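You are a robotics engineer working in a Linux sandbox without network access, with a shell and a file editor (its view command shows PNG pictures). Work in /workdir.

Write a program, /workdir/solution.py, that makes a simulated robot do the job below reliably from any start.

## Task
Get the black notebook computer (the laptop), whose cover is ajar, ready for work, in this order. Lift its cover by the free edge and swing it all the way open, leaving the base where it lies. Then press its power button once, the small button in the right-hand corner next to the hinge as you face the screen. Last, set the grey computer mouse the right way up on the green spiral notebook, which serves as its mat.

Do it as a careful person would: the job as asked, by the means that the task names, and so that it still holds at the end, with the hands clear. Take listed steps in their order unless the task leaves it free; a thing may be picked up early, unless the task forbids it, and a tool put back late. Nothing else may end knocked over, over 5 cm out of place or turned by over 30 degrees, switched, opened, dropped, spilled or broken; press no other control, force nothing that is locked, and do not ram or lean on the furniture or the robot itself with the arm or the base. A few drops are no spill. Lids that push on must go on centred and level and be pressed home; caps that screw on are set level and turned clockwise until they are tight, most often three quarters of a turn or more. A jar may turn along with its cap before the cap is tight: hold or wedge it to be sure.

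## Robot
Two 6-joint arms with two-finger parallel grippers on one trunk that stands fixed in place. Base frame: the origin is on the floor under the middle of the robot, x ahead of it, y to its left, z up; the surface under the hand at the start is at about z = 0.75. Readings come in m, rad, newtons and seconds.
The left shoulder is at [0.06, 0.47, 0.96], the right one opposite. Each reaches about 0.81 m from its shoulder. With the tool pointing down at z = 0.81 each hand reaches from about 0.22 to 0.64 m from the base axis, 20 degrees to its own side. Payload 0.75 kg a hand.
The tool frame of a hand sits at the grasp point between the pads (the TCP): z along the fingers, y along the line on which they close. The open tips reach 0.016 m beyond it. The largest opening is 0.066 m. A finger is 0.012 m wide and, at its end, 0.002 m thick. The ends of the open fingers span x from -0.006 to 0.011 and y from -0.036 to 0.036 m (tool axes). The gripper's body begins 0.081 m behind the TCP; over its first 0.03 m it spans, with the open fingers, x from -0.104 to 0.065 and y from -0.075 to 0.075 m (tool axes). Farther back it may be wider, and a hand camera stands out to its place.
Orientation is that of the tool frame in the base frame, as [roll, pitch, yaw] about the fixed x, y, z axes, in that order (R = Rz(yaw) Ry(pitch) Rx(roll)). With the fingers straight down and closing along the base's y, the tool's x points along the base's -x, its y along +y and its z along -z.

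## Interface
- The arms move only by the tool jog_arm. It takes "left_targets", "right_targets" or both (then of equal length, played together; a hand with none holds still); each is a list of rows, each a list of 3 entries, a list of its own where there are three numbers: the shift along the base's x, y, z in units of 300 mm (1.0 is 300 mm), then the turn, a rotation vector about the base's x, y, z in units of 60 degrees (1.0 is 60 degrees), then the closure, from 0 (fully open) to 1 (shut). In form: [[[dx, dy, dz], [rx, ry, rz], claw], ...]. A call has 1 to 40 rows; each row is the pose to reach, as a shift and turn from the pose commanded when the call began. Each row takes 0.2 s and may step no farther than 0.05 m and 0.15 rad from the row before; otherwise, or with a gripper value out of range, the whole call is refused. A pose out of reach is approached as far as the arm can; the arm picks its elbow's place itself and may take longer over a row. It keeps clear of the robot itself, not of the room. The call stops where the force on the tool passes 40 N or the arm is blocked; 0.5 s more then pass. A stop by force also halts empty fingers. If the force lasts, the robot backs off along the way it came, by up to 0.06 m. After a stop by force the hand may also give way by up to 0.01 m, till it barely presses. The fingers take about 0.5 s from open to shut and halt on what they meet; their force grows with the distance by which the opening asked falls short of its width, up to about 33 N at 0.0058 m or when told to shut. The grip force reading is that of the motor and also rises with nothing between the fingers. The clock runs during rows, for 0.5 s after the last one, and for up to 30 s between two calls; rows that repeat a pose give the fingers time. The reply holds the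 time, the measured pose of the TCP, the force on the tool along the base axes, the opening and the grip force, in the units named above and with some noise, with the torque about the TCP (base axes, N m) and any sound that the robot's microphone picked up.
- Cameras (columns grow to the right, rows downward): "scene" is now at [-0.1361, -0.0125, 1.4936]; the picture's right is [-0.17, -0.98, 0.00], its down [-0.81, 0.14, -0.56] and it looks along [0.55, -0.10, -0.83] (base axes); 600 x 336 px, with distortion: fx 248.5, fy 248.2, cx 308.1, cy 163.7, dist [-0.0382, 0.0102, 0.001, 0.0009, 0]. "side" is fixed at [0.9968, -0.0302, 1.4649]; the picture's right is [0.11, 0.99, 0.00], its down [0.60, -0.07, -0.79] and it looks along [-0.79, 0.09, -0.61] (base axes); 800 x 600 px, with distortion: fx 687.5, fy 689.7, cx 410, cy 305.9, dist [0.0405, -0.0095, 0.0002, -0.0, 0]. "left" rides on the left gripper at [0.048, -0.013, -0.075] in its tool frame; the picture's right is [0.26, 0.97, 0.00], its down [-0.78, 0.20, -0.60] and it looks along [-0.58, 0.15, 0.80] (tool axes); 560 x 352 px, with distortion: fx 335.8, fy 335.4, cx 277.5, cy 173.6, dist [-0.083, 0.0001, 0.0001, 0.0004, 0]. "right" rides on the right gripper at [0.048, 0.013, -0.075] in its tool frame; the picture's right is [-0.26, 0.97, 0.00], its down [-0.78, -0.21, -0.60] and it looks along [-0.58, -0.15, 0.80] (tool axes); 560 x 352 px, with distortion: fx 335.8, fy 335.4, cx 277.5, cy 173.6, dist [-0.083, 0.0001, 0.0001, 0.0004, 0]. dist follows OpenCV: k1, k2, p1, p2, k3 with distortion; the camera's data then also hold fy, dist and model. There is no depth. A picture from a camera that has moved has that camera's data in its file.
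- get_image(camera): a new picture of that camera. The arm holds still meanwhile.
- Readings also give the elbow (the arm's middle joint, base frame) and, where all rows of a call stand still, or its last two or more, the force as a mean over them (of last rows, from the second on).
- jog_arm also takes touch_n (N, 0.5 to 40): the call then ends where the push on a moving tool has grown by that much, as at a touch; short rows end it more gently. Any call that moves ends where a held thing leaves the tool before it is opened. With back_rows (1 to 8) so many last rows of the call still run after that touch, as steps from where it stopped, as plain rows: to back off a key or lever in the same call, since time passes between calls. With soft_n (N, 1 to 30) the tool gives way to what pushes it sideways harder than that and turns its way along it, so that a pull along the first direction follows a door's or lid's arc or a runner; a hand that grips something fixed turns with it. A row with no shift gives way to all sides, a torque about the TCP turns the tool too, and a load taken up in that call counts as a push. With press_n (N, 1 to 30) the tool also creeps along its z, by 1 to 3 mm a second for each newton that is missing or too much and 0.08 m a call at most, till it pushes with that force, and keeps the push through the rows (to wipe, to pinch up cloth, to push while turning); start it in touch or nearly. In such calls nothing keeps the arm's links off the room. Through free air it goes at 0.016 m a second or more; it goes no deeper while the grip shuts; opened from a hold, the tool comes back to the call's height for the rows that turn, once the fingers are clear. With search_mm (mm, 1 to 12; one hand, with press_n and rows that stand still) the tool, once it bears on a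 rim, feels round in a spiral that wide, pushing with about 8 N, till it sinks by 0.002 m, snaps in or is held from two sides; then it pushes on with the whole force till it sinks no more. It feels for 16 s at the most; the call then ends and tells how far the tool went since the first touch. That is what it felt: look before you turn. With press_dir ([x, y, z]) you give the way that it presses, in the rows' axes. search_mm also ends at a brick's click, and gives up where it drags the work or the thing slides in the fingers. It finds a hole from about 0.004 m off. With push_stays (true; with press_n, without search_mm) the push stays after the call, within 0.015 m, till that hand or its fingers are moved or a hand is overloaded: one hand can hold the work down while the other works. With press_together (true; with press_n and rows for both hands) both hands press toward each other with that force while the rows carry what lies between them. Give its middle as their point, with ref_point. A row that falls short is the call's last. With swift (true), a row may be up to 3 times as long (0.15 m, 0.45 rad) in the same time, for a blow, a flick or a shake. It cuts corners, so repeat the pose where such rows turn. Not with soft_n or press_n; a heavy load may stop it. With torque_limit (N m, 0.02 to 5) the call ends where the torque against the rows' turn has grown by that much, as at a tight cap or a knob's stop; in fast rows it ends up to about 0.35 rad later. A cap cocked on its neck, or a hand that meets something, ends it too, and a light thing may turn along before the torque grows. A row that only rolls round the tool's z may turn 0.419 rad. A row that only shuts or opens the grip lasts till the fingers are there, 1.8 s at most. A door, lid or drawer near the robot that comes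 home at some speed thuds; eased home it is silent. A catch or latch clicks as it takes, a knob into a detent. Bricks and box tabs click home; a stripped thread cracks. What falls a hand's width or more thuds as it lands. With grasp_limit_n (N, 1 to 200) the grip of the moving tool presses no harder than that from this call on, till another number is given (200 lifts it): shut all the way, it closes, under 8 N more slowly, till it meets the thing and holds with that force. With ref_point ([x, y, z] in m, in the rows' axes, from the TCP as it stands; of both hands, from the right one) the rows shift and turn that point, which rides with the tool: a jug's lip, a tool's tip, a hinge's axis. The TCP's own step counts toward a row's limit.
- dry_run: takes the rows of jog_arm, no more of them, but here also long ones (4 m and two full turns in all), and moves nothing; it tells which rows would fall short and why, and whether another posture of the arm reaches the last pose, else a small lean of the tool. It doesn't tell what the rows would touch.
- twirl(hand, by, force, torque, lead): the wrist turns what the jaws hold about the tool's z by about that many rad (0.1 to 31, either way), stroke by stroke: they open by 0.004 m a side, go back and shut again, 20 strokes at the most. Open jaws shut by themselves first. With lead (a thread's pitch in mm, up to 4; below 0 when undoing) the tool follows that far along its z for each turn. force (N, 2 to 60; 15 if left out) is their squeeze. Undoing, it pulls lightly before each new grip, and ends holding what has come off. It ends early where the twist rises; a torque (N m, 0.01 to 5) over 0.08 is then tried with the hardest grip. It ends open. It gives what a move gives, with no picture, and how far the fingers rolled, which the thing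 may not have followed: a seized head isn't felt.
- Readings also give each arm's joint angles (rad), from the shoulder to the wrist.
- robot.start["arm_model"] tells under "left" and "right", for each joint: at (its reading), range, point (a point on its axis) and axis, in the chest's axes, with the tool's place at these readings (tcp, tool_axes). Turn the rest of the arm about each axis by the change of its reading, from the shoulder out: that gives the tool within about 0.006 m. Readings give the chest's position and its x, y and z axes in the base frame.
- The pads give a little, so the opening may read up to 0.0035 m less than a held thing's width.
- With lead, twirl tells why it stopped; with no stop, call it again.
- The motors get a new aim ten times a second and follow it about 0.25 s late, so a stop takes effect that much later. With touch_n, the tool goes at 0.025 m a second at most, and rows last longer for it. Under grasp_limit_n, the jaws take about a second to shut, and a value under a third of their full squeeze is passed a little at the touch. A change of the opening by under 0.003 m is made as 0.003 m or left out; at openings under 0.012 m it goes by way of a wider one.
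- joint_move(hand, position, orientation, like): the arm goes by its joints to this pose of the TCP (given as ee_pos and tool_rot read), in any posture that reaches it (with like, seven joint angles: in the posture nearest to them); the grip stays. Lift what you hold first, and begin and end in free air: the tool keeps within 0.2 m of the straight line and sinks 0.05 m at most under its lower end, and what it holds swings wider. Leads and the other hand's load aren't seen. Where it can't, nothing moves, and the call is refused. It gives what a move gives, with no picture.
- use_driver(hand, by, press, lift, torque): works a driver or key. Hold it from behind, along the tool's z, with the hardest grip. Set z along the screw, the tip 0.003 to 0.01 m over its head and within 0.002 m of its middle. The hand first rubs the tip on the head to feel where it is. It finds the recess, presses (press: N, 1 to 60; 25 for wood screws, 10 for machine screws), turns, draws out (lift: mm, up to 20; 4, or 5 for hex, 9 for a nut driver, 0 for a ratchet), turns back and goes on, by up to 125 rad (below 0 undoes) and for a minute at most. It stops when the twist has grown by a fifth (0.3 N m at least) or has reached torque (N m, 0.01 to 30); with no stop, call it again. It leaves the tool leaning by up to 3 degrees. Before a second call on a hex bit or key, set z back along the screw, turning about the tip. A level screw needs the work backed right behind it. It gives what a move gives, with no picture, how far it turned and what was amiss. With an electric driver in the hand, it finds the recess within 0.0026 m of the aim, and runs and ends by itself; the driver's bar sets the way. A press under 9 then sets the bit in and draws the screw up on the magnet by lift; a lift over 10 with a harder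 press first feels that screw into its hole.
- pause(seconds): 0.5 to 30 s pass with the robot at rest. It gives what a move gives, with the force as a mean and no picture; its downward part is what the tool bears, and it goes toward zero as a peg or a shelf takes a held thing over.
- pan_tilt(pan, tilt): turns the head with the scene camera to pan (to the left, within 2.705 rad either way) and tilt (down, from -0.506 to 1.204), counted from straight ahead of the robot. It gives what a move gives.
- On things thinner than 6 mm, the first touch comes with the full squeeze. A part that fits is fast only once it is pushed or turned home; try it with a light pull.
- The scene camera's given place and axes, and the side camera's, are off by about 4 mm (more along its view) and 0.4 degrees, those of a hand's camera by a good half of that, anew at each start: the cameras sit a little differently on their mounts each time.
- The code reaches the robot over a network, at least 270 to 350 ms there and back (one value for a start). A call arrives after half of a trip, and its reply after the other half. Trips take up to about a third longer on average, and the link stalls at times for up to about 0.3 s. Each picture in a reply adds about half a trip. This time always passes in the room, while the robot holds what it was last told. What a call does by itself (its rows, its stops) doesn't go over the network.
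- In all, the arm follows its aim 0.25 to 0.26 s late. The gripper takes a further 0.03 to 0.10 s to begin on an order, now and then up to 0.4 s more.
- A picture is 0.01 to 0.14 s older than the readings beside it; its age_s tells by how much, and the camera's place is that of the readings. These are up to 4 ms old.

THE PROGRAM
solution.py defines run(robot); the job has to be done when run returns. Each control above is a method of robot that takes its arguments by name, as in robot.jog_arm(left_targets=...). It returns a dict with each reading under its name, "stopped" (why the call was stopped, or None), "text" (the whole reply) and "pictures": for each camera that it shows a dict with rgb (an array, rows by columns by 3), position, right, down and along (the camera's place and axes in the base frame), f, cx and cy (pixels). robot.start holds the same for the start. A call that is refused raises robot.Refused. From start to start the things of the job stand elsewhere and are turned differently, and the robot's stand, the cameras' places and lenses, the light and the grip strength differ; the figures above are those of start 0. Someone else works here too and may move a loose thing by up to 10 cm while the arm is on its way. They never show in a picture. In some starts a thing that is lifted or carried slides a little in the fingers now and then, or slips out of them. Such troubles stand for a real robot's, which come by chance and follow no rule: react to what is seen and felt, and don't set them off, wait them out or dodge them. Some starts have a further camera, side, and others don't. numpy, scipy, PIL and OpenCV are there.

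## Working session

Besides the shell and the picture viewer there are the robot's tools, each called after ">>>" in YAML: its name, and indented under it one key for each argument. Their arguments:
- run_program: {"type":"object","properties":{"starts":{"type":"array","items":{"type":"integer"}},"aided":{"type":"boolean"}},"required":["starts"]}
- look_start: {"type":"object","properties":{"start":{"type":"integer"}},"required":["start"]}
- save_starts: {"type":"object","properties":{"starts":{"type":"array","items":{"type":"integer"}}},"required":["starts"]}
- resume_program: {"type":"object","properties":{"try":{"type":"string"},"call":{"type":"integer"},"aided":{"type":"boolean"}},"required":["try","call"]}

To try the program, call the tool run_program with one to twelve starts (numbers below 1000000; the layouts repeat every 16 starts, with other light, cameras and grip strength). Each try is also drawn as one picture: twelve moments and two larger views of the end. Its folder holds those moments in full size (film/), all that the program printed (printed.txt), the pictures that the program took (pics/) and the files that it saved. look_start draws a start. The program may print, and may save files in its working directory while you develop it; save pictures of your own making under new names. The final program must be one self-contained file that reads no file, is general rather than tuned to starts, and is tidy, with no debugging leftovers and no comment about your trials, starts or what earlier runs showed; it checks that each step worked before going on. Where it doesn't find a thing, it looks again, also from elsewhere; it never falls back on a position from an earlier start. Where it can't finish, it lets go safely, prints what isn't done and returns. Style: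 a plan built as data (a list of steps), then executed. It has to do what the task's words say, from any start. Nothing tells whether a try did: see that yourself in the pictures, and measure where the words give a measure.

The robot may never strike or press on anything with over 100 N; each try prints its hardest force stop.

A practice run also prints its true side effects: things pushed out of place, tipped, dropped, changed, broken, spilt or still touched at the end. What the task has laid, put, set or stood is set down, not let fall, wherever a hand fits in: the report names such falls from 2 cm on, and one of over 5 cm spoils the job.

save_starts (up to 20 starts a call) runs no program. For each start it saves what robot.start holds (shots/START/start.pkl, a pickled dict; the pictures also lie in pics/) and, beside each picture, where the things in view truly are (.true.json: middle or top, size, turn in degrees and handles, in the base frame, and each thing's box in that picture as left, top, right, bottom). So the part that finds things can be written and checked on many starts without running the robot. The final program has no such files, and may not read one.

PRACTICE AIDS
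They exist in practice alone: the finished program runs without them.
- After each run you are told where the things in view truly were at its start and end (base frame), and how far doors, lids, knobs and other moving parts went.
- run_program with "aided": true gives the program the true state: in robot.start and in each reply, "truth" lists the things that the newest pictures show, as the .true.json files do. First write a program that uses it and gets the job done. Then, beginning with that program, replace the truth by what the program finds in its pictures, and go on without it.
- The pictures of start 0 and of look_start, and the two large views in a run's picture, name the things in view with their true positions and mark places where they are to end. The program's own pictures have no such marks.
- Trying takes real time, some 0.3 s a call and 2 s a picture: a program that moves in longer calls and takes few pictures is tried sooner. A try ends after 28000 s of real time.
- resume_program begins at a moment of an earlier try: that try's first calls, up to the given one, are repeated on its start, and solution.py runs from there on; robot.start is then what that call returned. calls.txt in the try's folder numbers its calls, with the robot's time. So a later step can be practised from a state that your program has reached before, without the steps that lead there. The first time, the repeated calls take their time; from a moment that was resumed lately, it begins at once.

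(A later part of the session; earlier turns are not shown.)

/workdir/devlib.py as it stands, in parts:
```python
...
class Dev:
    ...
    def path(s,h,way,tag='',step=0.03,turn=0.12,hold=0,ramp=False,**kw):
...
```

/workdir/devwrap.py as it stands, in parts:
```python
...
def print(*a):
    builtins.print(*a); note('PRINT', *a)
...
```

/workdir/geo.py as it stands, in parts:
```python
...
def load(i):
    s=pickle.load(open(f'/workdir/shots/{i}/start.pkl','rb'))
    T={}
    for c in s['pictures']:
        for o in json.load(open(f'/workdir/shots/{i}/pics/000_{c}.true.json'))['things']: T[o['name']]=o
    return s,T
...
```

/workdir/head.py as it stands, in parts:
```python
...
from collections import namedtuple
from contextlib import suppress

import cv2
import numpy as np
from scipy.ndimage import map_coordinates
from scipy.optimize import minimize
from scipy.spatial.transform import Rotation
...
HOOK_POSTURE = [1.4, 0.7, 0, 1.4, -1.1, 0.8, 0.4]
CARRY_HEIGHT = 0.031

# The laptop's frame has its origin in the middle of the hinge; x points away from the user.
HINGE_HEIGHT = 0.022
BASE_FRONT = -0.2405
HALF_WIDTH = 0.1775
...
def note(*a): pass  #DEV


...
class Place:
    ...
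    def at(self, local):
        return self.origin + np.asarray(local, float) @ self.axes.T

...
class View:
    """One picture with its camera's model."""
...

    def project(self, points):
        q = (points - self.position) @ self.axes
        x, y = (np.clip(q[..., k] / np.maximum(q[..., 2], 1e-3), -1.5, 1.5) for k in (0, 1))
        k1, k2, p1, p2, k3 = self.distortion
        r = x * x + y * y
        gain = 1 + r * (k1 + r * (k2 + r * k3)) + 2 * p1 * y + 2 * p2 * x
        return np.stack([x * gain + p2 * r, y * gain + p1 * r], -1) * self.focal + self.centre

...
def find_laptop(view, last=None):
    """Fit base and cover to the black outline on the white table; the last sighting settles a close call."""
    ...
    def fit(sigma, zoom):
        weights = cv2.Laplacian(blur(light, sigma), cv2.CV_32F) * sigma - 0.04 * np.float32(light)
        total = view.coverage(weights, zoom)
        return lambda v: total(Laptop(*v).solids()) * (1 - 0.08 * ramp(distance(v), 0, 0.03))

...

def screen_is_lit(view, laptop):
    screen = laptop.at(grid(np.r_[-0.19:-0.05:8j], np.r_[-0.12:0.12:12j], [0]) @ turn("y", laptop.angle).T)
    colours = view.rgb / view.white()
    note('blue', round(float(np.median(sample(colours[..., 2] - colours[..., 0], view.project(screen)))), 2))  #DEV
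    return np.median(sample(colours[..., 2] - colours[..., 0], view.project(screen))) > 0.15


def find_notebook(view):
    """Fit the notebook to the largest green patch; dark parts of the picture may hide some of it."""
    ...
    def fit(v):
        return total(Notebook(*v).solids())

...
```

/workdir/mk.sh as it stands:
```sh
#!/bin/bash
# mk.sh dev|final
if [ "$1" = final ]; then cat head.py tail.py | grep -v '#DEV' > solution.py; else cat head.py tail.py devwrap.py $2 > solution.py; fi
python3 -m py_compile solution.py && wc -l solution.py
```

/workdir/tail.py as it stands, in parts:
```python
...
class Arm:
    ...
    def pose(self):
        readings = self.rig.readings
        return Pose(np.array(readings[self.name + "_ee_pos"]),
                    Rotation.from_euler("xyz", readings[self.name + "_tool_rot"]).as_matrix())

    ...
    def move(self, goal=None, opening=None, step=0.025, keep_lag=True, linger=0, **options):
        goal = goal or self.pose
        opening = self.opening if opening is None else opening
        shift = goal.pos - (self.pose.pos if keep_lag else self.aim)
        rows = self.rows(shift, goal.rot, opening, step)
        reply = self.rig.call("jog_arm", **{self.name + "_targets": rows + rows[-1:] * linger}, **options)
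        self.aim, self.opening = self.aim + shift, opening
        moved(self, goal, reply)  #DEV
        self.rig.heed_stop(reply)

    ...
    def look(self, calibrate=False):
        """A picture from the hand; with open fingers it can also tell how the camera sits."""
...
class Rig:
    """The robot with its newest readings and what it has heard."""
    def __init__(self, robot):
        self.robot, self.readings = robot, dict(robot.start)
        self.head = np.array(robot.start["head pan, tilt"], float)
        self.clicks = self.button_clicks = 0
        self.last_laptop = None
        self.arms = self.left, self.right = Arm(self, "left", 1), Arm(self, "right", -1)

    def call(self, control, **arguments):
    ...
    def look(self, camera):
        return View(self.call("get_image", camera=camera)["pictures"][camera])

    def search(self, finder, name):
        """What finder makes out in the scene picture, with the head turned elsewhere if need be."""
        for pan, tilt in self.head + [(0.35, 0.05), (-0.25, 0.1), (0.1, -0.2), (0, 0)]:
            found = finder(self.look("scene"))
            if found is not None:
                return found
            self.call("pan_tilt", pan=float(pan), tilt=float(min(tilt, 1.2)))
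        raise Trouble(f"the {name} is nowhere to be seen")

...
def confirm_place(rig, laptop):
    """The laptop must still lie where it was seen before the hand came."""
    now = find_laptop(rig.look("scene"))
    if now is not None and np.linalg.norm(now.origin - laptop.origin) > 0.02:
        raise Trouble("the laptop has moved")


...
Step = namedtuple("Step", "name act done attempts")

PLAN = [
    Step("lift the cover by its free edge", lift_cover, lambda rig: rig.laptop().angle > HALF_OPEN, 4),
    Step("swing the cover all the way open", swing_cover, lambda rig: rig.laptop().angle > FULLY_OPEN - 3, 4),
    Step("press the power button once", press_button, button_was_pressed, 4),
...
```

```bash
cd /workdir && python3 - <<'E'
s=open('head.py').read()
s=s.replace('''    def project(self, points):
        q =''','''    def remounted(self, error):
        """The same picture from a camera that is shifted and turned, in its own axes, by error."""
        view = copy(self)
        view.position = self.position + self.axes @ error[:3]
        view.axes = self.axes @ Rotation.from_rotvec(error[3:]).as_matrix()
        return view

    def project(self, points):
        q =''')
s=s.replace("from contextlib import suppress\n","from contextlib import suppress\nfrom copy import copy\n").replace("import minimize","import least_squares, minimize")
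open('head.py','w').write(s)
E
cat > t15.py <<'E'
from head import *
import head,pickle,glob,sys,os
from multiprocessing import Pool
np.set_printoptions(precision=1,suppress=True,linewidth=200)
def one(f):
    L=pickle.load(open(f,'rb')); T={o['name']:o for o in L[0][1]['truth']}
    V=[View(r['pictures']['scene']) for n,r in L if n=='get_image']
    return f,T,V,[find_laptop(v) for v in V],[find_notebook(v) for v in V]
if not os.path.exists('tmp/cal.pkl'): pickle.dump(Pool(2).map(one,sorted(glob.glob('runs/028_*/log.pkl'))),open('tmp/cal.pkl','wb'))
D=pickle.load(open('tmp/cal.pkl','rb'))
SP=np.array([4,4,10,7,7,7])/1000
for f,T,V,laps,nbs in D:
    tl=np.array(T['laptop lid']['pivot']); tn=np.array(T['notebook']['centre'])
    print(f[5:-8]); print(' lap',*[(p.origin-tl)[:2]*1000 if p else None for p in laps]); print(' nb',*[(p.origin-tn)[:2]*1000 if p else None for p in nbs])
    for ids in ((0,2,4,6),(0,1,2,3,4,5,6)):
      for nm,things in (('lap',[laps]),('nb',[nbs]),('both',[laps,nbs])):
        pt=lambda p:p.at([-0.1,0,0]) if isinstance(p,Laptop) else p.origin
        def mis(v):
            r=[v[:6]]
            for k,ps in enumerate(things):
                r+=[(V[i].remounted(v[:6]*SP).project(pt(ps[-1])+np.r_[v[6+2*k:8+2*k],0]/100)-V[i].project(pt(ps[i])))/0.25 for i in ids if ps[i]]
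            return np.concatenate(r)
        r=least_squares(mis,np.zeros(6+2*len(things)),loss='soft_l1',f_scale=2); e=r.x[:6]*SP
        v=V[-1].remounted(e); l=find_laptop(v); n=find_notebook(v)
        print('  ',len(ids),nm,r.x[:6],round(r.cost,1),'lap',(l.origin-tl)[:2]*1000,round(l.yaw,1),round(l.angle-T['laptop lid']['now'],1),'nb',(n.origin-tn)[:2]*1000)
E
time python3 t15.py
```

```text
028_start101
 lap [ 1.2 -3.9] [-1.1 -3.7] [-3.2 -4.4] [-6.7 -5.3] [-13.9  -3.8] [-5.7 -4.3] [-4.3 -5.1]
 nb [ 0.1 -8.9] [-1.  -9.6] [ -3.4 -12.2] [-6.5 -9.9] [-14.2 -11.2] [ -7.4 -13.2] [ -5.4 -13.1]
   4 lap [-0.4  0.  -0.3 -0.1 -1.3 -0.5] 1.2 lap [-3.7  6. ] 0.4 0.0 nb [-5.5 -1.1]
   4 nb [-0.4  0.1 -0.3 -0.  -1.   0.1] 0.9 lap [-3.3  3.1] -0.1 0.0 nb [-3.5 -3.1]
   4 both [-0.5  0.2 -0.3  0.1 -1.1 -0.2] 3.4 lap [-2.8  4.5] 0.1 -0.0 nb [-4.1 -1.9]
   7 lap [-0.1  0.  -0.3 -0.2 -1.4 -0.3] 1.8 lap [-3.8  4.8] 0.1 0.1 nb [-5.4 -1.5]
   7 nb [-1.2  1.3 -0.3  0.6 -0.9 -0.3] 5.7 lap [-3.3  5.6] 0.1 -0.2 nb [-4.7 -1. ]
   7 both [-1.1  0.7 -0.3  0.3 -0.9 -0.4] 8.9 lap [-3.4  5.5] 0.1 -0.0 nb [-5.  -1.3]
028_start104
 lap [-17.8  16.2] [-13.2  15.3] [-9.3 18.2] [-2.9 19.7] [ 8.1 16.6] [-6.  18.3] [-7.3 18.8]
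 nb [-21.9  11.2] [-17.9  13.3] [-13.4  16.9] [16.5 54. ] [ 7.9 19.8] [-8.3 18. ] [-10.3  18.1]
   4 lap [ 0.5 -0.3  0.2  0.7  2.2  0.6] 2.8 lap [-5.1  1. ] -0.0 0.3 nb [-7.5 -1.2]
   4 nb [ 0.7 -0.2  0.1  1.2  1.8  0.4] 2.7 lap [-2.3  1.6] -0.0 0.2 nb [-4.7 -0.2]
   4 both [0.4 0.1 0.1 1.2 2.1 0.5] 3.4 lap [-3.4  1.7] 0.0 0.3 nb [-5.4 -0.5]
   7 lap [0.3 0.  0.2 1.  2.2 0.5] 3.3 lap [-4.7  1.4] -0.0 0.2 nb [-7.1 -0.8]
   7 nb [-2.5 15.3  0.6  9.5  0.2 -1. ] 155.9 lap [-6.5 29.9] 1.4 -2.5 nb [-15.5  22.6]
   7 both [-1.2  1.8  0.1  2.1  2.7  0.3] 187.9 lap [-4.6  5. ] 0.1 0.0 nb [-8.   0.9]
028_start108
 lap [-16.7   0.2] [-15.8   3.2] [-15.2   4.1] [-13.8   4. ] [-16.   7.] [-19.3   4.1] [-17.3   4.1]
 nb [-17.5  -5.8] [-15.5  -2.8] [-13.9  -2.4] [-13.2   3.7] [-14.5   2.4] [-19.4  -1.9] [-16.4  -0.8]
   4 lap [-0.1 -0.8 -0.4  0.8 -0.2 -0.2] 0.8 lap [-6.4  4.3] 0.0 0.4 nb [-6.   0.8]
   4 nb [-0.  -1.1 -0.5  0.7 -0.1 -0.1] 2.0 lap [-5.7  3.3] -0.0 0.3 nb [-5.8  0.5]
   4 both [ 0.1 -1.  -0.5  0.8 -0.2 -0.1] 2.3 lap [-5.8  3.7] 0.0 0.3 nb [-4.5  0.9]
   7 lap [ 0.1 -0.6 -0.5  1.1 -0.3 -0.2] 1.4 lap [-5.2  3.9] 0.1 0.2 nb [-5.4  1. ]
   7 nb [-0.9  0.8 -0.4  1.8 -0.1 -0.4] 11.8 lap [-5.7  6.6] 0.0 0.1 nb [-6.6  4.5]
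   7 both [-0.7  0.1 -0.5  1.5 -0.  -0.4] 15.3 lap [-5.3  5.5] 0.1 0.2 nb [-5.7  1.9]
028_start115
 lap [ 0.8 -1.6] [-4.1 -1.5] [-6.   0.4] [-6.3  2.2] [-5.2  1.2] [-3.  -0.4] [-3.8 -0.3]
 nb [-0.4 -5. ] [-4.7 -5. ] [-5.6 -4.2] [-6.1 -3.5] [-6.5 -2.9] [-4.1 -5.6] [-5. -5.]
   4 lap [-0.2  0.1  0.4  0.  -0.5 -0.1] 0.3 lap [-4.4  4.8] 0.1 0.1 nb [-6.5 -1.8]
   4 nb [-0.3  0.   0.3  0.1 -0.5 -0.1] 0.3 lap [-2.7  4.3] 0.0 0.3 nb [-4.3 -0.8]
   4 both [-0.2  0.1  0.3  0.1 -0.5 -0.1] 0.5 lap [-3.7  4.5] 0.0 0.2 nb [-5.9 -0.7]
   7 lap [-0.1  0.1  0.4  0.1 -0.5 -0.1] 0.3 lap [-4.1  4.5] 0.1 0.1 nb [-6.5 -1. ]
   7 nb [-0.3 -0.2  0.2 -0.1 -0.4 -0.2] 0.8 lap [-3.3  4.4] 0.0 0.3 nb [-5.7 -0.2]
   7 both [-0.   0.   0.3  0.  -0.6 -0.1] 1.4 lap [-3.5  4.8] 0.2 0.2 nb [-5.5 -1.2]
028_start13
 lap [ 5.6 -0.3] [ 2. -2.] [-1.  -2.8] [-2.1 -1.5] [ 1.2 -2.1] [ 4.7 -1.6] [ 3.4 -2.1]
 nb [4.6 4.2] [0.5 0. ] [-1.7 -1.1] [-3.9 -1.5] [-1.6 -1.3] [2.8 0.6] [1.3 0.3]
   4 lap [-0.1  0.6  0.7 -0.5 -0.4  0.2] 0.9 lap [-5.2  2.1] -0.0 0.1 nb [-7.   0.7]
   4 nb [-0.1  0.6  0.6 -0.7 -0.3  0.4] 0.8 lap [-6.9  1.4] -0.1 0.2 nb [-8.6  0.2]
   4 both [ 0.5  0.6  0.7 -0.6 -0.6  0.4] 1.6 lap [-6.3  1.3] -0.0 0.1 nb [-7.7  0. ]
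   7 lap [-0.5  0.   0.6 -0.9 -0.2  0.2] 2.6 lap [-5.4  2.9] 0.0 0.3 nb [-7.7  1.5]
   7 nb [-0.1  0.4  0.6 -0.9 -0.2  0.4] 1.3 lap [-7.2  1.5] -0.1 0.3 nb [-8.7  0.1]
   7 both [-0.1  0.1  0.6 -1.  -0.4  0.3] 4.3 lap [-6.5  2.1] -0.0 0.3 nb [-8.2  0.4]
028_start4
 lap [-6.8  8.9] [-1.1  9.1] [2.1 6. ] [4.1 4. ] [ 4.7 -1.4] [1.9 3.3] [2.6 4.7]
 nb [-5.6  2.4] [-1.5  4.7] [1.4 2.3] [3.3 0.7] [ 4.7 -3.8] [ 3.3 -0. ] [2.5 1.6]
   4 lap [ 0.3  0.5 -0.1 -0.5  1.  -0.2] 1.0 lap [-7.1 -0.8] -0.2 -0.0 nb [-7.6 -5.9]
   4 nb [ 0.4  0.4 -0.1 -0.3  0.8 -0.3] 0.7 lap [-4.2  0.6] 0.1 -0.1 nb [-5.9 -4.7]
   4 both [-0.3  0.6 -0.2 -0.3  1.2 -0.3] 1.6 lap [-5.7  0.6] -0.0 -0.1 nb [-7.1 -5.2]
   7 lap [-0.4  0.6 -0.1 -0.5  1.2 -0.4] 1.9 lap [-7.1  1.1] 0.0 -0.1 nb [-8.3 -4.7]
   7 nb [-0.4  0.6 -0.1 -0.3  1.2 -0.4] 1.8 lap [-5.6  1. ] -0.1 -0.1 nb [-6.6 -4.1]
   7 both [-0.8  0.7 -0.1 -0.4  1.4 -0.4] 2.6 lap [-6.6  1.6] 0.1 -0.0 nb [-7.8 -4.5]
real	1m14.578s
user	1m42.800s
sys	0m1.367s
```

```bash
cd /workdir && cat > t16.py <<'E'
from head import *
import pickle,json,glob
from multiprocessing import Pool
np.set_printoptions(precision=1,suppress=True,linewidth=200)
def one(i):
    s=pickle.load(open(f'shots/{i}/start.pkl','rb')); T=json.load(open(glob.glob(f'shots/{i}/pics/*scene*.true.json')[0]))
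    T={o['name']:o for o in (T if isinstance(T,list) else T['things'])}
    v=View(s['pictures']['scene']); l=find_laptop(v); n=find_notebook(v)
    out=np.r_[(l.origin-T['laptop lid']['pivot'])[:2]*1000 if l else [np.nan]*2,(n.origin-T['notebook']['centre'])[:2]*1000 if n and 'notebook' in T else [np.nan]*2]
    return out
if __name__=='__main__':
    R=np.array(Pool(2).map(one,range(16))); print(R.T, np.nanmedian(R,0))
E
python3 t16.py; for f in runs/02[456]_*; do grep -m1 ' laptop \[' $f/out.txt | sed 's/.*ERR//' | tr '\n' ' '; done; echo;  for f in runs/02[456]_*; do grep -m1 ' notebook \[' $f/out.txt | sed 's/.*ERR//' | tr '\n' ' '; done
```

```text
[[  1.9  -7.6  -3.    1.1   2.5  -4.2   0.2   0.   -1.9  -5.5  -1.1  -2.   -1.1   3.2  -9.6  -0.9]
 [ -0.3   5.4  -3.5   7.9   5.1   0.9  -0.4  -6.9  -0.5   2.9   6.9   3.5   4.7  -1.    4.6   9.2]
 [  1.5  -7.2  -3.5   2.7   3.5  -7.6   0.2   2.4  -2.3  -8.3  -3.3  -5.2  -0.3   1.  -10.1  -5.2]
 [ -4.4  -4.3  -7.9   5.8   1.4  -4.4  -4.7  -8.9   2.4   1.6   0.6   1.    5.    1.   -3.7   3.7]] [-1.1  3.2 -2.8  0.8]
 [-0.9 4.4 -0.1 0.4]  [3.1 -1.4 -0.1 1.2]  [-0.5 9.4 0.4 0.1]  [2.8 5.7 0.2 -0.4]  [-3.9 1 0.2 0.3]  [0.6 -6.9 -0.2 0]  [-4.2 -5 -0.1 -0]  [2.3 6.4 0 0.5]  [-6.7 19.1 0.5 0.1]  [0.6 0.7 0.1 -0.4]  [3.7 -1.2 0.2 0.3]  [-18 4.4 0.1 -1.6]  [3.9 4.9 -0.3 0.5]  [-3.7 -0.3 -0.1 0.4] 
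 [0.9 1 0.6]  [3.3 1.4 0.7]  [-8.4 -4 0.8]  [-9.2 1.7 0.5]  [-0.4 5.9 -0.1]  [-0.4 -1.4 0.3]  [-5.3 3.8 0.3]  [2.3 1.6 0.7]  [-8.2 -3.4 1]  [1.6 -10.4 1.2]  [-4.7 -12.6 -0]  [-0.5 5.9 0.6]  [-10.1 17.1 0.8]  [-0.2 -4.8 -0.2]  [0.2 -0.3 1.2]  [4.2 1.8 0.3]  [-4.4 -4 0.4] 
```

```bash
cd /workdir && cat > t17.py <<'E'
import glob,re,sys,pickle,numpy as np
np.set_printoptions(precision=0,suppress=True,linewidth=200)
for f in sorted(sum([glob.glob(f'runs/{r}_*/out.txt') for r in sys.argv[1:]],[])):
    ls=open(f).read().split('=====')
    seg=[s for s in ls if s.startswith(' set the mouse')]
    if not seg: continue
    s=seg[-1] if 'move_mous' in seg[-1] else seg[0]
    err=lambda l:np.array(re.search(r'ERR \[(.*)\]',l).group(1).split(),float)
    pre=s[:s.index('move_mous')]
    M=[err(l) for l in pre.split('\n') if ' mouse [' in l]; N=[err(l) for l in pre.split('\n') if ' notebook [' in l]
    L=pickle.load(open(f[:-7]+'log.pkl','rb')); T={}
    for n,r in L:
        for o in r.get('truth') or []: T[o['name']]=o
    fin=(np.array(T['computer mouse']['centre'])-T['notebook']['centre'])[:2]*1000
    print(f[5:-8],'scene m',M[0][:3],'hand m',M[-1][:3],'nb',N[0][:2],'final',fin,'| cal only',fin-N[0][:2],'| relative',fin+M[-1][:2]-M[0][:2])
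E
python3 t17.py 025 026
```

```text
025_start12 scene m [-2.  1.  6.] hand m [-1. -0. -5.] nb [-0.  5.] final [3. 6.] | cal only [4. 1.] | relative [4. 5.]
025_start13 scene m [-1. -4.  6.] hand m [5. 2. 4.] nb [-0. -1.] final [-5. -6.] | cal only [-5. -5.] | relative [ 1. -1.]
025_start15 scene m [-4.  5.  6.] hand m [ 0. -5. -2.] nb [-5.  4.] final [-5.  5.] | cal only [0. 1.] | relative [-1. -5.]
025_start4 scene m [2. 4. 6.] hand m [ 2.  4. -2.] nb [3. 2.] final [ 3. -3.] | cal only [ 0. -5.] | relative [ 3. -3.]
025_start5 scene m [-6. -1.  6.] hand m [-6.  7. -4.] nb [-8. -4.] final [-5. -8.] | cal only [ 3. -5.] | relative [-5. -0.]
025_start7 scene m [-0. -9.  6.] hand m [-0.  1. -2.] nb [  2. -10.] final [ -1. -10.] | cal only [-3. -0.] | relative [-1. -0.]
026_start101 scene m [-2. -6.  6.] hand m [-4.  5.  2.] nb [ -5. -12.] final [ -1. -18.] | cal only [ 4. -5.] | relative [-4. -7.]
026_start102 scene m [-1.  6.  6.] hand m [-2. -3. -2.] nb [-2.  6.] final [-1.  8.] | cal only [1. 2.] | relative [-2. -1.]
026_start104 scene m [-7. 14.  6.] hand m [ 0. -3.  2.] nb [-10.  17.] final [-12.  16.] | cal only [-2. -1.] | relative [-4. -2.]
026_start106 scene m [ 0. -3.  6.] hand m [-3. -6. -3.] nb [-0. -4.] final [ 0. -3.] | cal only [0. 1.] | relative [-3. -6.]
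026_start107 scene m [ 0. -5.  6.] hand m [-2. -6. -3.] nb [ 0. -0.] final [-1.  5.] | cal only [-1.  5.] | relative [-4.  4.]
026_start113 scene m [5. 4. 6.] hand m [ 1. -3.  3.] nb [5. 2.] final [6. 5.] | cal only [1. 3.] | relative [ 1. -2.]
026_start115 scene m [-3. -2.  6.] hand m [-0. -1. -1.] nb [-4. -4.] final [-5. -1.] | cal only [-1.  3.] | relative [-2. -0.]
```

```bash
cd /workdir && python3 - <<'E'
s=open('head.py').read()
s=s.replace('''def screen_is_lit(view, laptop):''','''def mount_error(sightings):
    """How the head's camera sits on its mount, from pairs of a view and where it puts one and the same point."""
    def misfit(v, pairs):
        point = pairs[0][1] + [v[6], v[7], 0]
        gaps = [view.remounted(v[:6] * MOUNT_SPREAD).project(point) - view.project(seen) for view, seen in pairs]
        return np.r_[v[:6], np.ravel(gaps) / 0.25]

    for count in range(len(sightings), 0, -1):
        fits = [least_squares(misfit, np.zeros(8), args=[pairs]) for pairs in itertools.combinations(sightings, count)]
        best = min(fits, key=lambda fit: fit.cost)
        if best.cost < 15:
            note('mount', count, best.x[:6], round(best.cost, 1))  #DEV
            return best.x[:6] * MOUNT_SPREAD
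    return None


def screen_is_lit(view, laptop):''')
s=s.replace('''CARRY_HEIGHT = 0.031
''','''CARRY_HEIGHT = 0.031
HEAD_POSES = [(0.7, 1.2), (-0.9, 1.2), (-0.1, 0.65), (0.0, 0.95)]  # pan and tilt; the head stays in the last
MOUNT_SPREAD = np.array([0.004, 0.004, 0.01, 0.007, 0.007, 0.007])  # of the head's camera, m and rad
SCENE_OFFSET = np.array([0.004, -0.001, 0.0])  # of the head's camera, whichever way it looks
''')
open('head.py','w').write(s)
s=open('tail.py').read()
s=s.replace('''        self.head = np.array(robot.start["head pan, tilt"], float)
''','')
s=s.replace('''        self.last_laptop = None
''','''        self.mount_error = self.last_laptop = None
''')
s=s.replace('''    def search(self, finder, name):''','''    def calibrate(self):
        sightings = []
        for pan, tilt in HEAD_POSES:
            self.call("pan_tilt", pan=pan, tilt=tilt)
            view = self.look("scene")
            laptop = find_laptop(view)
            if laptop is not None:
                sightings.append((view, laptop.at(-0.1 * X)))
        self.mount_error = mount_error(sightings)

    def scene(self):
        view = self.look("scene").remounted(self.mount_error)
        view.position += SCENE_OFFSET
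        return view

    def search(self, finder, name):''')
s=s.replace('''        for pan, tilt in self.head + [(0.35, 0.05), (-0.25, 0.1), (0.1, -0.2), (0, 0)]:
            found = finder(self.look("scene"))''','''        for pan, tilt in HEAD_POSES:
            found = finder(self.scene())''')
s=s.replace('''pan=float(pan), tilt=float(min(tilt, 1.2)))''','pan=pan, tilt=tilt)')
s=s.replace('rig.look("scene")','rig.scene()')
s=s.replace('''PLAN = [
''','''PLAN = [
    Step("look at the laptop from several sides", Rig.calibrate, lambda rig: rig.mount_error is not None, 2),
''')
s=s.replace('''        self.aim, self.opening = self.aim + shift, opening
''','''        self.aim = self.pose.pos if "out of reach" in reply["text"] else self.aim + shift
        self.opening = opening
''')
open('tail.py','w').write(s)
E
cat sm.py; ./mk.sh dev
```

```text
import sys,re,glob,itertools
# compact summary of runs
for d in sorted(glob.glob(f'runs/{sys.argv[1]}_*'),key=lambda s:int(s.split('start')[1])):
    L=open(d+'/out.txt').read().split('\n'); print('##',d[5:],end='')
    lid=lambda l:re.search(r'lid (\S+ \[.*?\] \S+)',l).group(1).replace(' 0]',']') if 'lid ' in l else ''
    F=lambda l:sum(float(v)**2 for v in re.search(r' F \[(.*?)\]',l).group(1).split())**.5
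    for who in ('l lift_cove','l swing_cov'):
        A=[l for l in L if who in l]
        if A: print('',who[2:6],len(A),lid(A[-1]),'F',round(max(map(F,A))),end=';')
    A=[l for l in L if 'lid ' in l]
    M=[l for l in L if ' F [' in l]; k=max(M,key=F)
    print(' end',lid(A[-1]) if A else '','Fmax',round(F(k)),k[:12])
    g=lambda key,pat:[m.group(1) for l in L if key in l for m in [re.search(pat,l)] if m]
    tilt=[re.search(r'\| m \[.*?\] \S+ (\d+)',l).group(1) for l in L if '| m [' in l]
    zs=[int(re.search(r'\| m \[\S+ \S+ (\d+)',l).group(1)) for l in L if '| m [' in l]
    print('  lap',min(g(' laptop [',r'\] (\S+)'),default=''),'btn',min(g(' button [',r'\] (\S+)'),default=''),'blue',*g(' blue ',r'blue (\S+)')[-1:],'mouse',*g(' mouse [',r'\] (\S+)'),'lean',*g('lean',r'lean (\d+)')[-1:],'tilt max',max(map(int,tilt),default=''),'end',*tilt[-1:],'zmax',max(zs,default=769)-769)
    for l in L:
        if 'PRINT' in l and 'All steps' not in l and 'True' not in l: print('  ',re.sub(r'; the commanded.*','',l.strip())[:170])
        elif 'heard' in l: print('  ',l[:16],re.search(r'F \[.*?\]',l).group(0),l[l.index('heard'):][:40])
        elif 'reach,' in l: print('  ',l[:50],l[l.index('reach,')+40:][:90])
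920 solution.py
```

>>> run_program:
  starts: [108,104,124,125,140,141]
  aided: true

```text
start 108: the program ran to its end; ended at 383 s after 254 calls; force stops 0; side effects: none; picture: runs/029_start108/film.png
truly, at the start (base frame, m): laptop lid middle [0.332, -0.13, 0.813], turned to 19.9 degrees (shut 0.0, open 105.0); computer mouse middle [0.236, 0.2, 0.769], turned 14.0 degrees; notebook middle [0.409, 0.181, 0.756], turned 89.0 degrees; laptop middle [0.325, -0.13, 0.76], turned 90.0 degrees; number pad Enter key middle [0.483, 0.3, 0.772], slid to -0.0 (shut 0.0, open 0.004)
truly, at the end (base frame, m): laptop lid middle [0.472, -0.129, 0.887], turned to 105.0 degrees (shut 0.0, open 105.0); laptop power button middle [0.422, -0.289, 0.766], slid to -0.0 (shut 0.0, open 0.002); computer mouse middle [0.411, 0.183, 0.782], turned 18.0 degrees; notebook middle [0.409, 0.181, 0.756], turned 89.0 degrees; Menu key middle [0.478, 0.466, 0.772], slid to -0.0 (shut 0.0, open 0.004); right Ctrl key middle [0.477, 0.443, 0.772], slid to -0.0 (shut 0.0, open 0.004); Fn key middle [0.479, 0.49, 0.772], slid to -0.0 (shut 0.0, open 0.004); Left key middle [0.477, 0.417, 0.772], slid to -0.0 (shut 0.0, open 0.004); right Alt key middle [0.479, 0.513, 0.772], slid to -0.0 (shut 0.0, open 0.004); Down key middle [0.476, 0.398, 0.772], slid to -0.0 (shut 0.0, open 0.004); right Shift key middle [0.496, 0.456, 0.772], slid to -0.0 (shut 0.0, open 0.004); Right key middle [0.476, 0.38, 0.772], slid to -0.0 (shut 0.0, open 0.004); Up key middle [0.495, 0.398, 0.772], slid to -0.0 (shut 0.0, open 0.004); number pad 0 key middle [0.475, 0.347, 0.772], slid to -0.0 (shut 0.0, open 0.004); Space key middle [0.481, 0.583, 0.772], slid to -0.0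 (shut 0.0, open 0.004); Enter key middle [0.515, 0.451, 0.772], slid to -0.0 (shut 0.0, open 0.004)
truly, parts that move: laptop lid turns from 0 (shut) to 105 (open) degrees: 19.9 at the start, 19.8 to 105 on the way, 105 at the end; number pad Enter key slides from 0 (shut) to 4 (open) mm: -0 at the start, -0 to -0 on the way, -0 at the end; Menu key slides from 0 (shut) to 4 (open) mm: -0 at the start, -0 to -0 on the way, -0 at the end; right Ctrl key slides from 0 (shut) to 4 (open) mm: -0 at the start, -0 to -0 on the way, -0 at the end; Fn key slides from 0 (shut) to 4 (open) mm: -0 at the start, -0 to -0 on the way, -0 at the end; Left key slides from 0 (shut) to 4 (open) mm: -0 at the start, -0 to -0 on the way, -0 at the end; right Alt key slides from 0 (shut) to 4 (open) mm: -0 at the start, -0 to -0 on the way, -0 at the end; Down key slides from 0 (shut) to 4 (open) mm: -0 at the start, -0 to -0 on the way, -0 at the end
Trying to press the power button once: the power button was lost from sight.
Trying to press the power button once: the power button was lost from sight.
Trying to press the power button once: the power button was lost from sight.
All steps are done.

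start 104: the program ran to its end; ended at 328 s after 212 calls; force stops 0; side effects: none; picture: runs/029_start104/film.png
truly, at the start (base frame, m): laptop lid middle [0.382, -0.08, 0.813], turned to 20.0 degrees (shut 0.0, open 105.0); computer mouse middle [0.295, 0.2, 0.769], turned 0.0 degrees; notebook middle [0.459, 0.221, 0.756], turned 96.0 degrees; laptop middle [0.375, -0.08, 0.76], turned 90.0 degrees
truly, at the end (base frame, m): laptop lid middle [0.529, -0.09, 0.887], turned to 105.0 degrees (shut 0.0, open 105.0); laptop power button middle [0.47, -0.247, 0.766], slid to -0.0 (shut 0.0, open 0.002); computer mouse middle [0.455, 0.218, 0.782], turned 2.0 degrees; notebook middle [0.459, 0.221, 0.756], turned 96.0 degrees; Left key middle [0.527, 0.467, 0.772], slid to -0.0 (shut 0.0, open 0.004); Down key middle [0.526, 0.448, 0.772], slid to -0.0 (shut 0.0, open 0.004); right Ctrl key middle [0.527, 0.493, 0.772], slid to -0.0 (shut 0.0, open 0.004); Right key middle [0.526, 0.43, 0.772], slid to -0.0 (shut 0.0, open 0.004); Menu key middle [0.528, 0.516, 0.772], slid to -0.0 (shut 0.0, open 0.004); number pad 0 key middle [0.525, 0.397, 0.772], slid to -0.0 (shut 0.0, open 0.004); Fn key middle [0.529, 0.539, 0.772], slid to -0.0 (shut 0.0, open 0.004); number pad dot key middle [0.524, 0.369, 0.772], slid to -0.0 (shut 0.0, open 0.004); Up key middle [0.545, 0.448, 0.772], slid to -0.0 (shut 0.0, open 0.004); right Alt key middle [0.529, 0.563, 0.772], slid to -0.0 (shut 0.0, open 0.004); right Shift key middle [0.547, 0.506, 0.772], slid to -0.0 (shut 0.0, open 0.004); number pad 1 key middle [0.544, 0.406, 0.772], slid to -0.0 (shut 0.0, open 0.004)
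truly, parts that move: laptop lid turns from 0 (shut) to 105 (open) degrees: 20 at the start, 19.8 to 105 on the way, 105 at the end; Left key slides from 0 (shut) to 4 (open) mm: -0 at the start, -0 to -0 on the way, -0 at the end; Down key slides from 0 (shut) to 4 (open) mm: -0 at the start, -0 to -0 on the way, -0 at the end; Right key slides from 0 (shut) to 4 (open) mm: -0 at the start, -0 to -0 on the way, -0 at the end; right Ctrl key slides from 0 (shut) to 4 (open) mm: -0 at the start, -0 to -0 on the way, -0 at the end; Menu key slides from 0 (shut) to 4 (open) mm: -0 at the start, -0 to -0 on the way, -0 at the end; number pad 0 key slides from 0 (shut) to 4 (open) mm: -0 at the start, -0 to -0 on the way, -0 at the end; Fn key slides from 0 (shut) to 4 (open) mm: -0 at the start, -0 to -0 on the way, -0 at the end
All steps are done.

start 124: the program ran to its end; ended at 344 s after 228 calls; force stops 0; side effects: none; picture: runs/029_start124/film.png
truly, at the start (base frame, m): laptop lid middle [0.332, -0.13, 0.813], turned to 19.9 degrees (shut 0.0, open 105.0); computer mouse middle [0.236, 0.2, 0.769], turned 14.0 degrees; notebook middle [0.409, 0.181, 0.756], turned 89.0 degrees; laptop middle [0.325, -0.13, 0.76], turned 90.0 degrees
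truly, at the end (base frame, m): laptop lid middle [0.472, -0.133, 0.887], turned to 105.0 degrees (shut 0.0, open 105.0); laptop power button middle [0.416, -0.291, 0.766], slid to -0.0 (shut 0.0, open 0.002); computer mouse middle [0.414, 0.179, 0.782], turned 16.0 degrees; notebook middle [0.409, 0.181, 0.756], turned 89.0 degrees; Menu key middle [0.478, 0.466, 0.772], slid to -0.0 (shut 0.0, open 0.004); right Ctrl key middle [0.477, 0.443, 0.772], slid to -0.0 (shut 0.0, open 0.004); Fn key middle [0.479, 0.49, 0.772], slid to -0.0 (shut 0.0, open 0.004); Left key middle [0.477, 0.417, 0.772], slid to -0.0 (shut 0.0, open 0.004); right Alt key middle [0.479, 0.513, 0.772], slid to -0.0 (shut 0.0, open 0.004); Down key middle [0.476, 0.398, 0.772], slid to -0.0 (shut 0.0, open 0.004); right Shift key middle [0.496, 0.456, 0.772], slid to -0.0 (shut 0.0, open 0.004); Right key middle [0.476, 0.38, 0.772], slid to -0.0 (shut 0.0, open 0.004); Up key middle [0.495, 0.398, 0.772], slid to -0.0 (shut 0.0, open 0.004); number pad 0 key middle [0.475, 0.347, 0.772], slid to -0.0 (shut 0.0, open 0.004); Space key middle [0.481, 0.583, 0.772], slid to -0.0 (shut 0.0, open 0.004); Enter key middle [0.515, 0.451, 0.772], slid to -0.0 (shut 0.0, open 0.004)
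truly, parts that move: laptop lid turns from 0 (shut) to 105 (open) degrees: 19.9 at the start, 19.8 to 105 on the way, 105 at the end; Menu key slides from 0 (shut) to 4 (open) mm: -0 at the start, -0 to -0 on the way, -0 at the end; right Ctrl key slides from 0 (shut) to 4 (open) mm: -0 at the start, -0 to -0 on the way, -0 at the end; Fn key slides from 0 (shut) to 4 (open) mm: -0 at the start, -0 to -0 on the way, -0 at the end; Left key slides from 0 (shut) to 4 (open) mm: -0 at the start, -0 to -0 on the way, -0 at the end; right Alt key slides from 0 (shut) to 4 (open) mm: -0 at the start, -0 to -0 on the way, -0 at the end; Down key slides from 0 (shut) to 4 (open) mm: -0 at the start, -0 to -0 on the way, -0 at the end; right Shift key slides from 0 (shut) to 4 (open) mm: -0 at the start, -0 to -0 on the way, -0 at the end
Trying to swing the cover all the way open: stopped in row 1 (right hand): the arm was blocked (hand on something outside); the commanded pose is now the measured one.
Trying to press the power button once: the power button was lost from sight.
All steps are done.

start 125: the program ran to its end; ended at 390 s after 238 calls; force stops 0; side effects: none; picture: runs/029_start125/film.png
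truly, at the start (base frame, m): laptop lid middle [0.332, -0.13, 0.813], turned to 20.0 degrees (shut 0.0, open 105.0); computer mouse middle [0.245, 0.15, 0.769], turned 0.0 degrees; notebook middle [0.41, 0.169, 0.756], turned 98.0 degrees; laptop middle [0.325, -0.13, 0.76], turned 90.0 degrees
truly, at the end (base frame, m): laptop lid middle [0.471, -0.133, 0.887], turned to 105.0 degrees (shut 0.0, open 105.0); laptop power button middle [0.422, -0.292, 0.766], slid to -0.0 (shut 0.0, open 0.002); computer mouse middle [0.404, 0.166, 0.782], turned 1.0 degrees; notebook middle [0.41, 0.169, 0.756], turned 98.0 degrees; Menu key middle [0.478, 0.466, 0.772], slid to -0.0 (shut 0.0, open 0.004); right Ctrl key middle [0.477, 0.443, 0.772], slid to -0.0 (shut 0.0, open 0.004); Fn key middle [0.479, 0.49, 0.772], slid to -0.0 (shut 0.0, open 0.004); Left key middle [0.477, 0.417, 0.772], slid to -0.0 (shut 0.0, open 0.004); right Alt key middle [0.479, 0.513, 0.772], slid to -0.0 (shut 0.0, open 0.004); Down key middle [0.476, 0.398, 0.772], slid to -0.0 (shut 0.0, open 0.004); Right key middle [0.476, 0.38, 0.772], slid to -0.0 (shut 0.0, open 0.004); right Shift key middle [0.496, 0.456, 0.772], slid to -0.0 (shut 0.0, open 0.004); slash key middle [0.497, 0.491, 0.772], slid to -0.0 (shut 0.0, open 0.004); dot key middle [0.498, 0.51, 0.772], slid to -0.0 (shut 0.0, open 0.004); Up key middle [0.495, 0.398, 0.772], slid to -0.0 (shut 0.0, open 0.004); comma key middle [0.498, 0.529, 0.772], slid to -0.0 (shut 0.0, open 0.004)
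truly, parts that move: laptop lid turns from 0 (shut) to 105 (open) degrees: 20 at the start, 19.8 to 105 on the way, 105 at the end; Menu key slides from 0 (shut) to 4 (open) mm: -0 at the start, -0 to -0 on the way, -0 at the end; right Ctrl key slides from 0 (shut) to 4 (open) mm: -0 at the start, -0 to -0 on the way, -0 at the end; Fn key slides from 0 (shut) to 4 (open) mm: -0 at the start, -0 to -0 on the way, -0 at the end; Left key slides from 0 (shut) to 4 (open) mm: -0 at the start, -0 to -0 on the way, -0 at the end; right Alt key slides from 0 (shut) to 4 (open) mm: -0 at the start, -0 to -0 on the way, -0 at the end; Down key slides from 0 (shut) to 4 (open) mm: -0 at the start, -0 to -0 on the way, -0 at the end; Right key slides from 0 (shut) to 4 (open) mm: -0 at the start, -0 to -0 on the way, -0 at the end
All steps are done.

start 140: the program ran to its end; ended at 308 s after 179 calls; force stops 0; side effects: none; picture: runs/029_start140/film.png
truly, at the start (base frame, m): laptop lid middle [0.332, -0.13, 0.813], turned to 20.0 degrees (shut 0.0, open 105.0); computer mouse middle [0.236, 0.2, 0.769], turned 14.0 degrees; notebook middle [0.409, 0.181, 0.756], turned 89.0 degrees; laptop middle [0.325, -0.13, 0.76], turned 90.0 degrees
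truly, at the end (base frame, m): laptop lid middle [0.469, -0.132, 0.887], turned to 105.0 degrees (shut 0.0, open 105.0); laptop power button middle [0.423, -0.292, 0.766], slid to -0.0 (shut 0.0, open 0.002); computer mouse middle [0.236, 0.2, 0.769], turned 14.0 degrees; notebook middle [0.409, 0.181, 0.756], turned 89.0 degrees; right Ctrl key middle [0.477, 0.443, 0.772], slid to -0.0 (shut 0.0, open 0.004); right Shift key middle [0.496, 0.456, 0.772], slid to -0.0 (shut 0.0, open 0.004); Right key middle [0.476, 0.38, 0.772], slid to -0.0 (shut 0.0, open 0.004); Up key middle [0.495, 0.398, 0.772], slid to -0.0 (shut 0.0, open 0.004); number pad 0 key middle [0.475, 0.347, 0.772], slid to -0.0 (shut 0.0, open 0.004); Space key middle [0.481, 0.583, 0.772], slid to -0.0 (shut 0.0, open 0.004); Enter key middle [0.515, 0.451, 0.772], slid to -0.0 (shut 0.0, open 0.004); number pad dot key middle [0.474, 0.319, 0.772], slid to -0.0 (shut 0.0, open 0.004); number pad 2 key middle [0.493, 0.337, 0.772], slid to -0.0 (shut 0.0, open 0.004); backslash key middle [0.534, 0.444, 0.772], slid to -0.0 (shut 0.0, open 0.004); number pad 3 key middle [0.493, 0.319, 0.772], slid to -0.0 (shut 0.0, open 0.004); PgDn key middle [0.532, 0.378, 0.772], slid to -0.0 (shut 0.0, open 0.004)
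truly, parts that move: laptop lid turns from 0 (shut) to 105 (open) degrees: 20 at the start, 19.8 to 105 on the way, 105 at the end; Menu key slides from 0 (shut) to 4 (open) mm: -0 at the start, -0 to -0 on the way, -0 at the end; right Ctrl key slides from 0 (shut) to 4 (open) mm: -0 at the start, -0 to -0 on the way, -0 at the end; Fn key slides from 0 (shut) to 4 (open) mm: -0 at the start, -0 to -0 on the way, -0 at the end; right Alt key slides from 0 (shut) to 4 (open) mm: -0 at the start, -0 to -0 on the way, -0 at the end; Right key slides from 0 (shut) to 4 (open) mm: -0 at the start, -0 to -0 on the way, -0 at the end; right Shift key slides from 0 (shut) to 4 (open) mm: -0 at the start, -0 to -0 on the way, -0 at the end; number pad 0 key slides from 0 (shut) to 4 (open) mm: -0 at the start, -0 to -0 on the way, -0 at the end
Not done: swing the cover all the way open; press the power button once; set the mouse on the notebook; leave the cover all the way open.

start 141: the program ran to its end; ended at 320 s after 203 calls; force stops 0; side effects: none; picture: runs/029_start141/film.png
truly, at the start (base frame, m): laptop lid middle [0.332, -0.13, 0.813], turned to 19.9 degrees (shut 0.0, open 105.0); computer mouse middle [0.245, 0.15, 0.769], turned 0.0 degrees; notebook middle [0.41, 0.169, 0.756], turned 98.0 degrees; laptop middle [0.325, -0.13, 0.76], turned 90.0 degrees
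truly, at the end (base frame, m): laptop lid middle [0.473, -0.129, 0.887], turned to 105.0 degrees (shut 0.0, open 105.0); laptop power button middle [0.423, -0.288, 0.766], slid to -0.0 (shut 0.0, open 0.002); computer mouse middle [0.405, 0.167, 0.782], turned 1.0 degrees; notebook middle [0.41, 0.169, 0.756], turned 98.0 degrees; Menu key middle [0.478, 0.466, 0.772], slid to -0.0 (shut 0.0, open 0.004); right Ctrl key middle [0.477, 0.443, 0.772], slid to -0.0 (shut 0.0, open 0.004); Fn key middle [0.479, 0.49, 0.772], slid to -0.0 (shut 0.0, open 0.004); Left key middle [0.477, 0.417, 0.772], slid to -0.0 (shut 0.0, open 0.004); right Alt key middle [0.479, 0.513, 0.772], slid to -0.0 (shut 0.0, open 0.004); Down key middle [0.476, 0.398, 0.772], slid to -0.0 (shut 0.0, open 0.004); Right key middle [0.476, 0.38, 0.772], slid to -0.0 (shut 0.0, open 0.004); right Shift key middle [0.497, 0.456, 0.772], slid to -0.0 (shut 0.0, open 0.004); slash key middle [0.497, 0.491, 0.772], slid to -0.0 (shut 0.0, open 0.004); dot key middle [0.498, 0.51, 0.772], slid to -0.0 (shut 0.0, open 0.004); Up key middle [0.495, 0.398, 0.772], slid to -0.0 (shut 0.0, open 0.004); number pad 0 key middle [0.475, 0.347, 0.772], slid to -0.0 (shut 0.0, open 0.004)
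truly, parts that move: laptop lid turns from 0 (shut) to 105 (open) degrees: 19.9 at the start, 19.7 to 105 on the way, 105 at the end; Menu key slides from 0 (shut) to 4 (open) mm: -0 at the start, -0 to -0 on the way, -0 at the end; right Ctrl key slides from 0 (shut) to 4 (open) mm: -0 at the start, -0 to -0 on the way, -0 at the end; Fn key slides from 0 (shut) to 4 (open) mm: -0 at the start, -0 to -0 on the way, -0 at the end; Left key slides from 0 (shut) to 4 (open) mm: -0 at the start, -0 to -0 on the way, -0 at the end; right Alt key slides from 0 (shut) to 4 (open) mm: -0 at the start, -0 to -0 on the way, -0 at the end; Down key slides from 0 (shut) to 4 (open) mm: -0 at the start, -0 to -0 on the way, -0 at the end; Right key slides from 0 (shut) to 4 (open) mm: -0 at the start, -0 to -0 on the way, -0 at the end
All steps are done.
```

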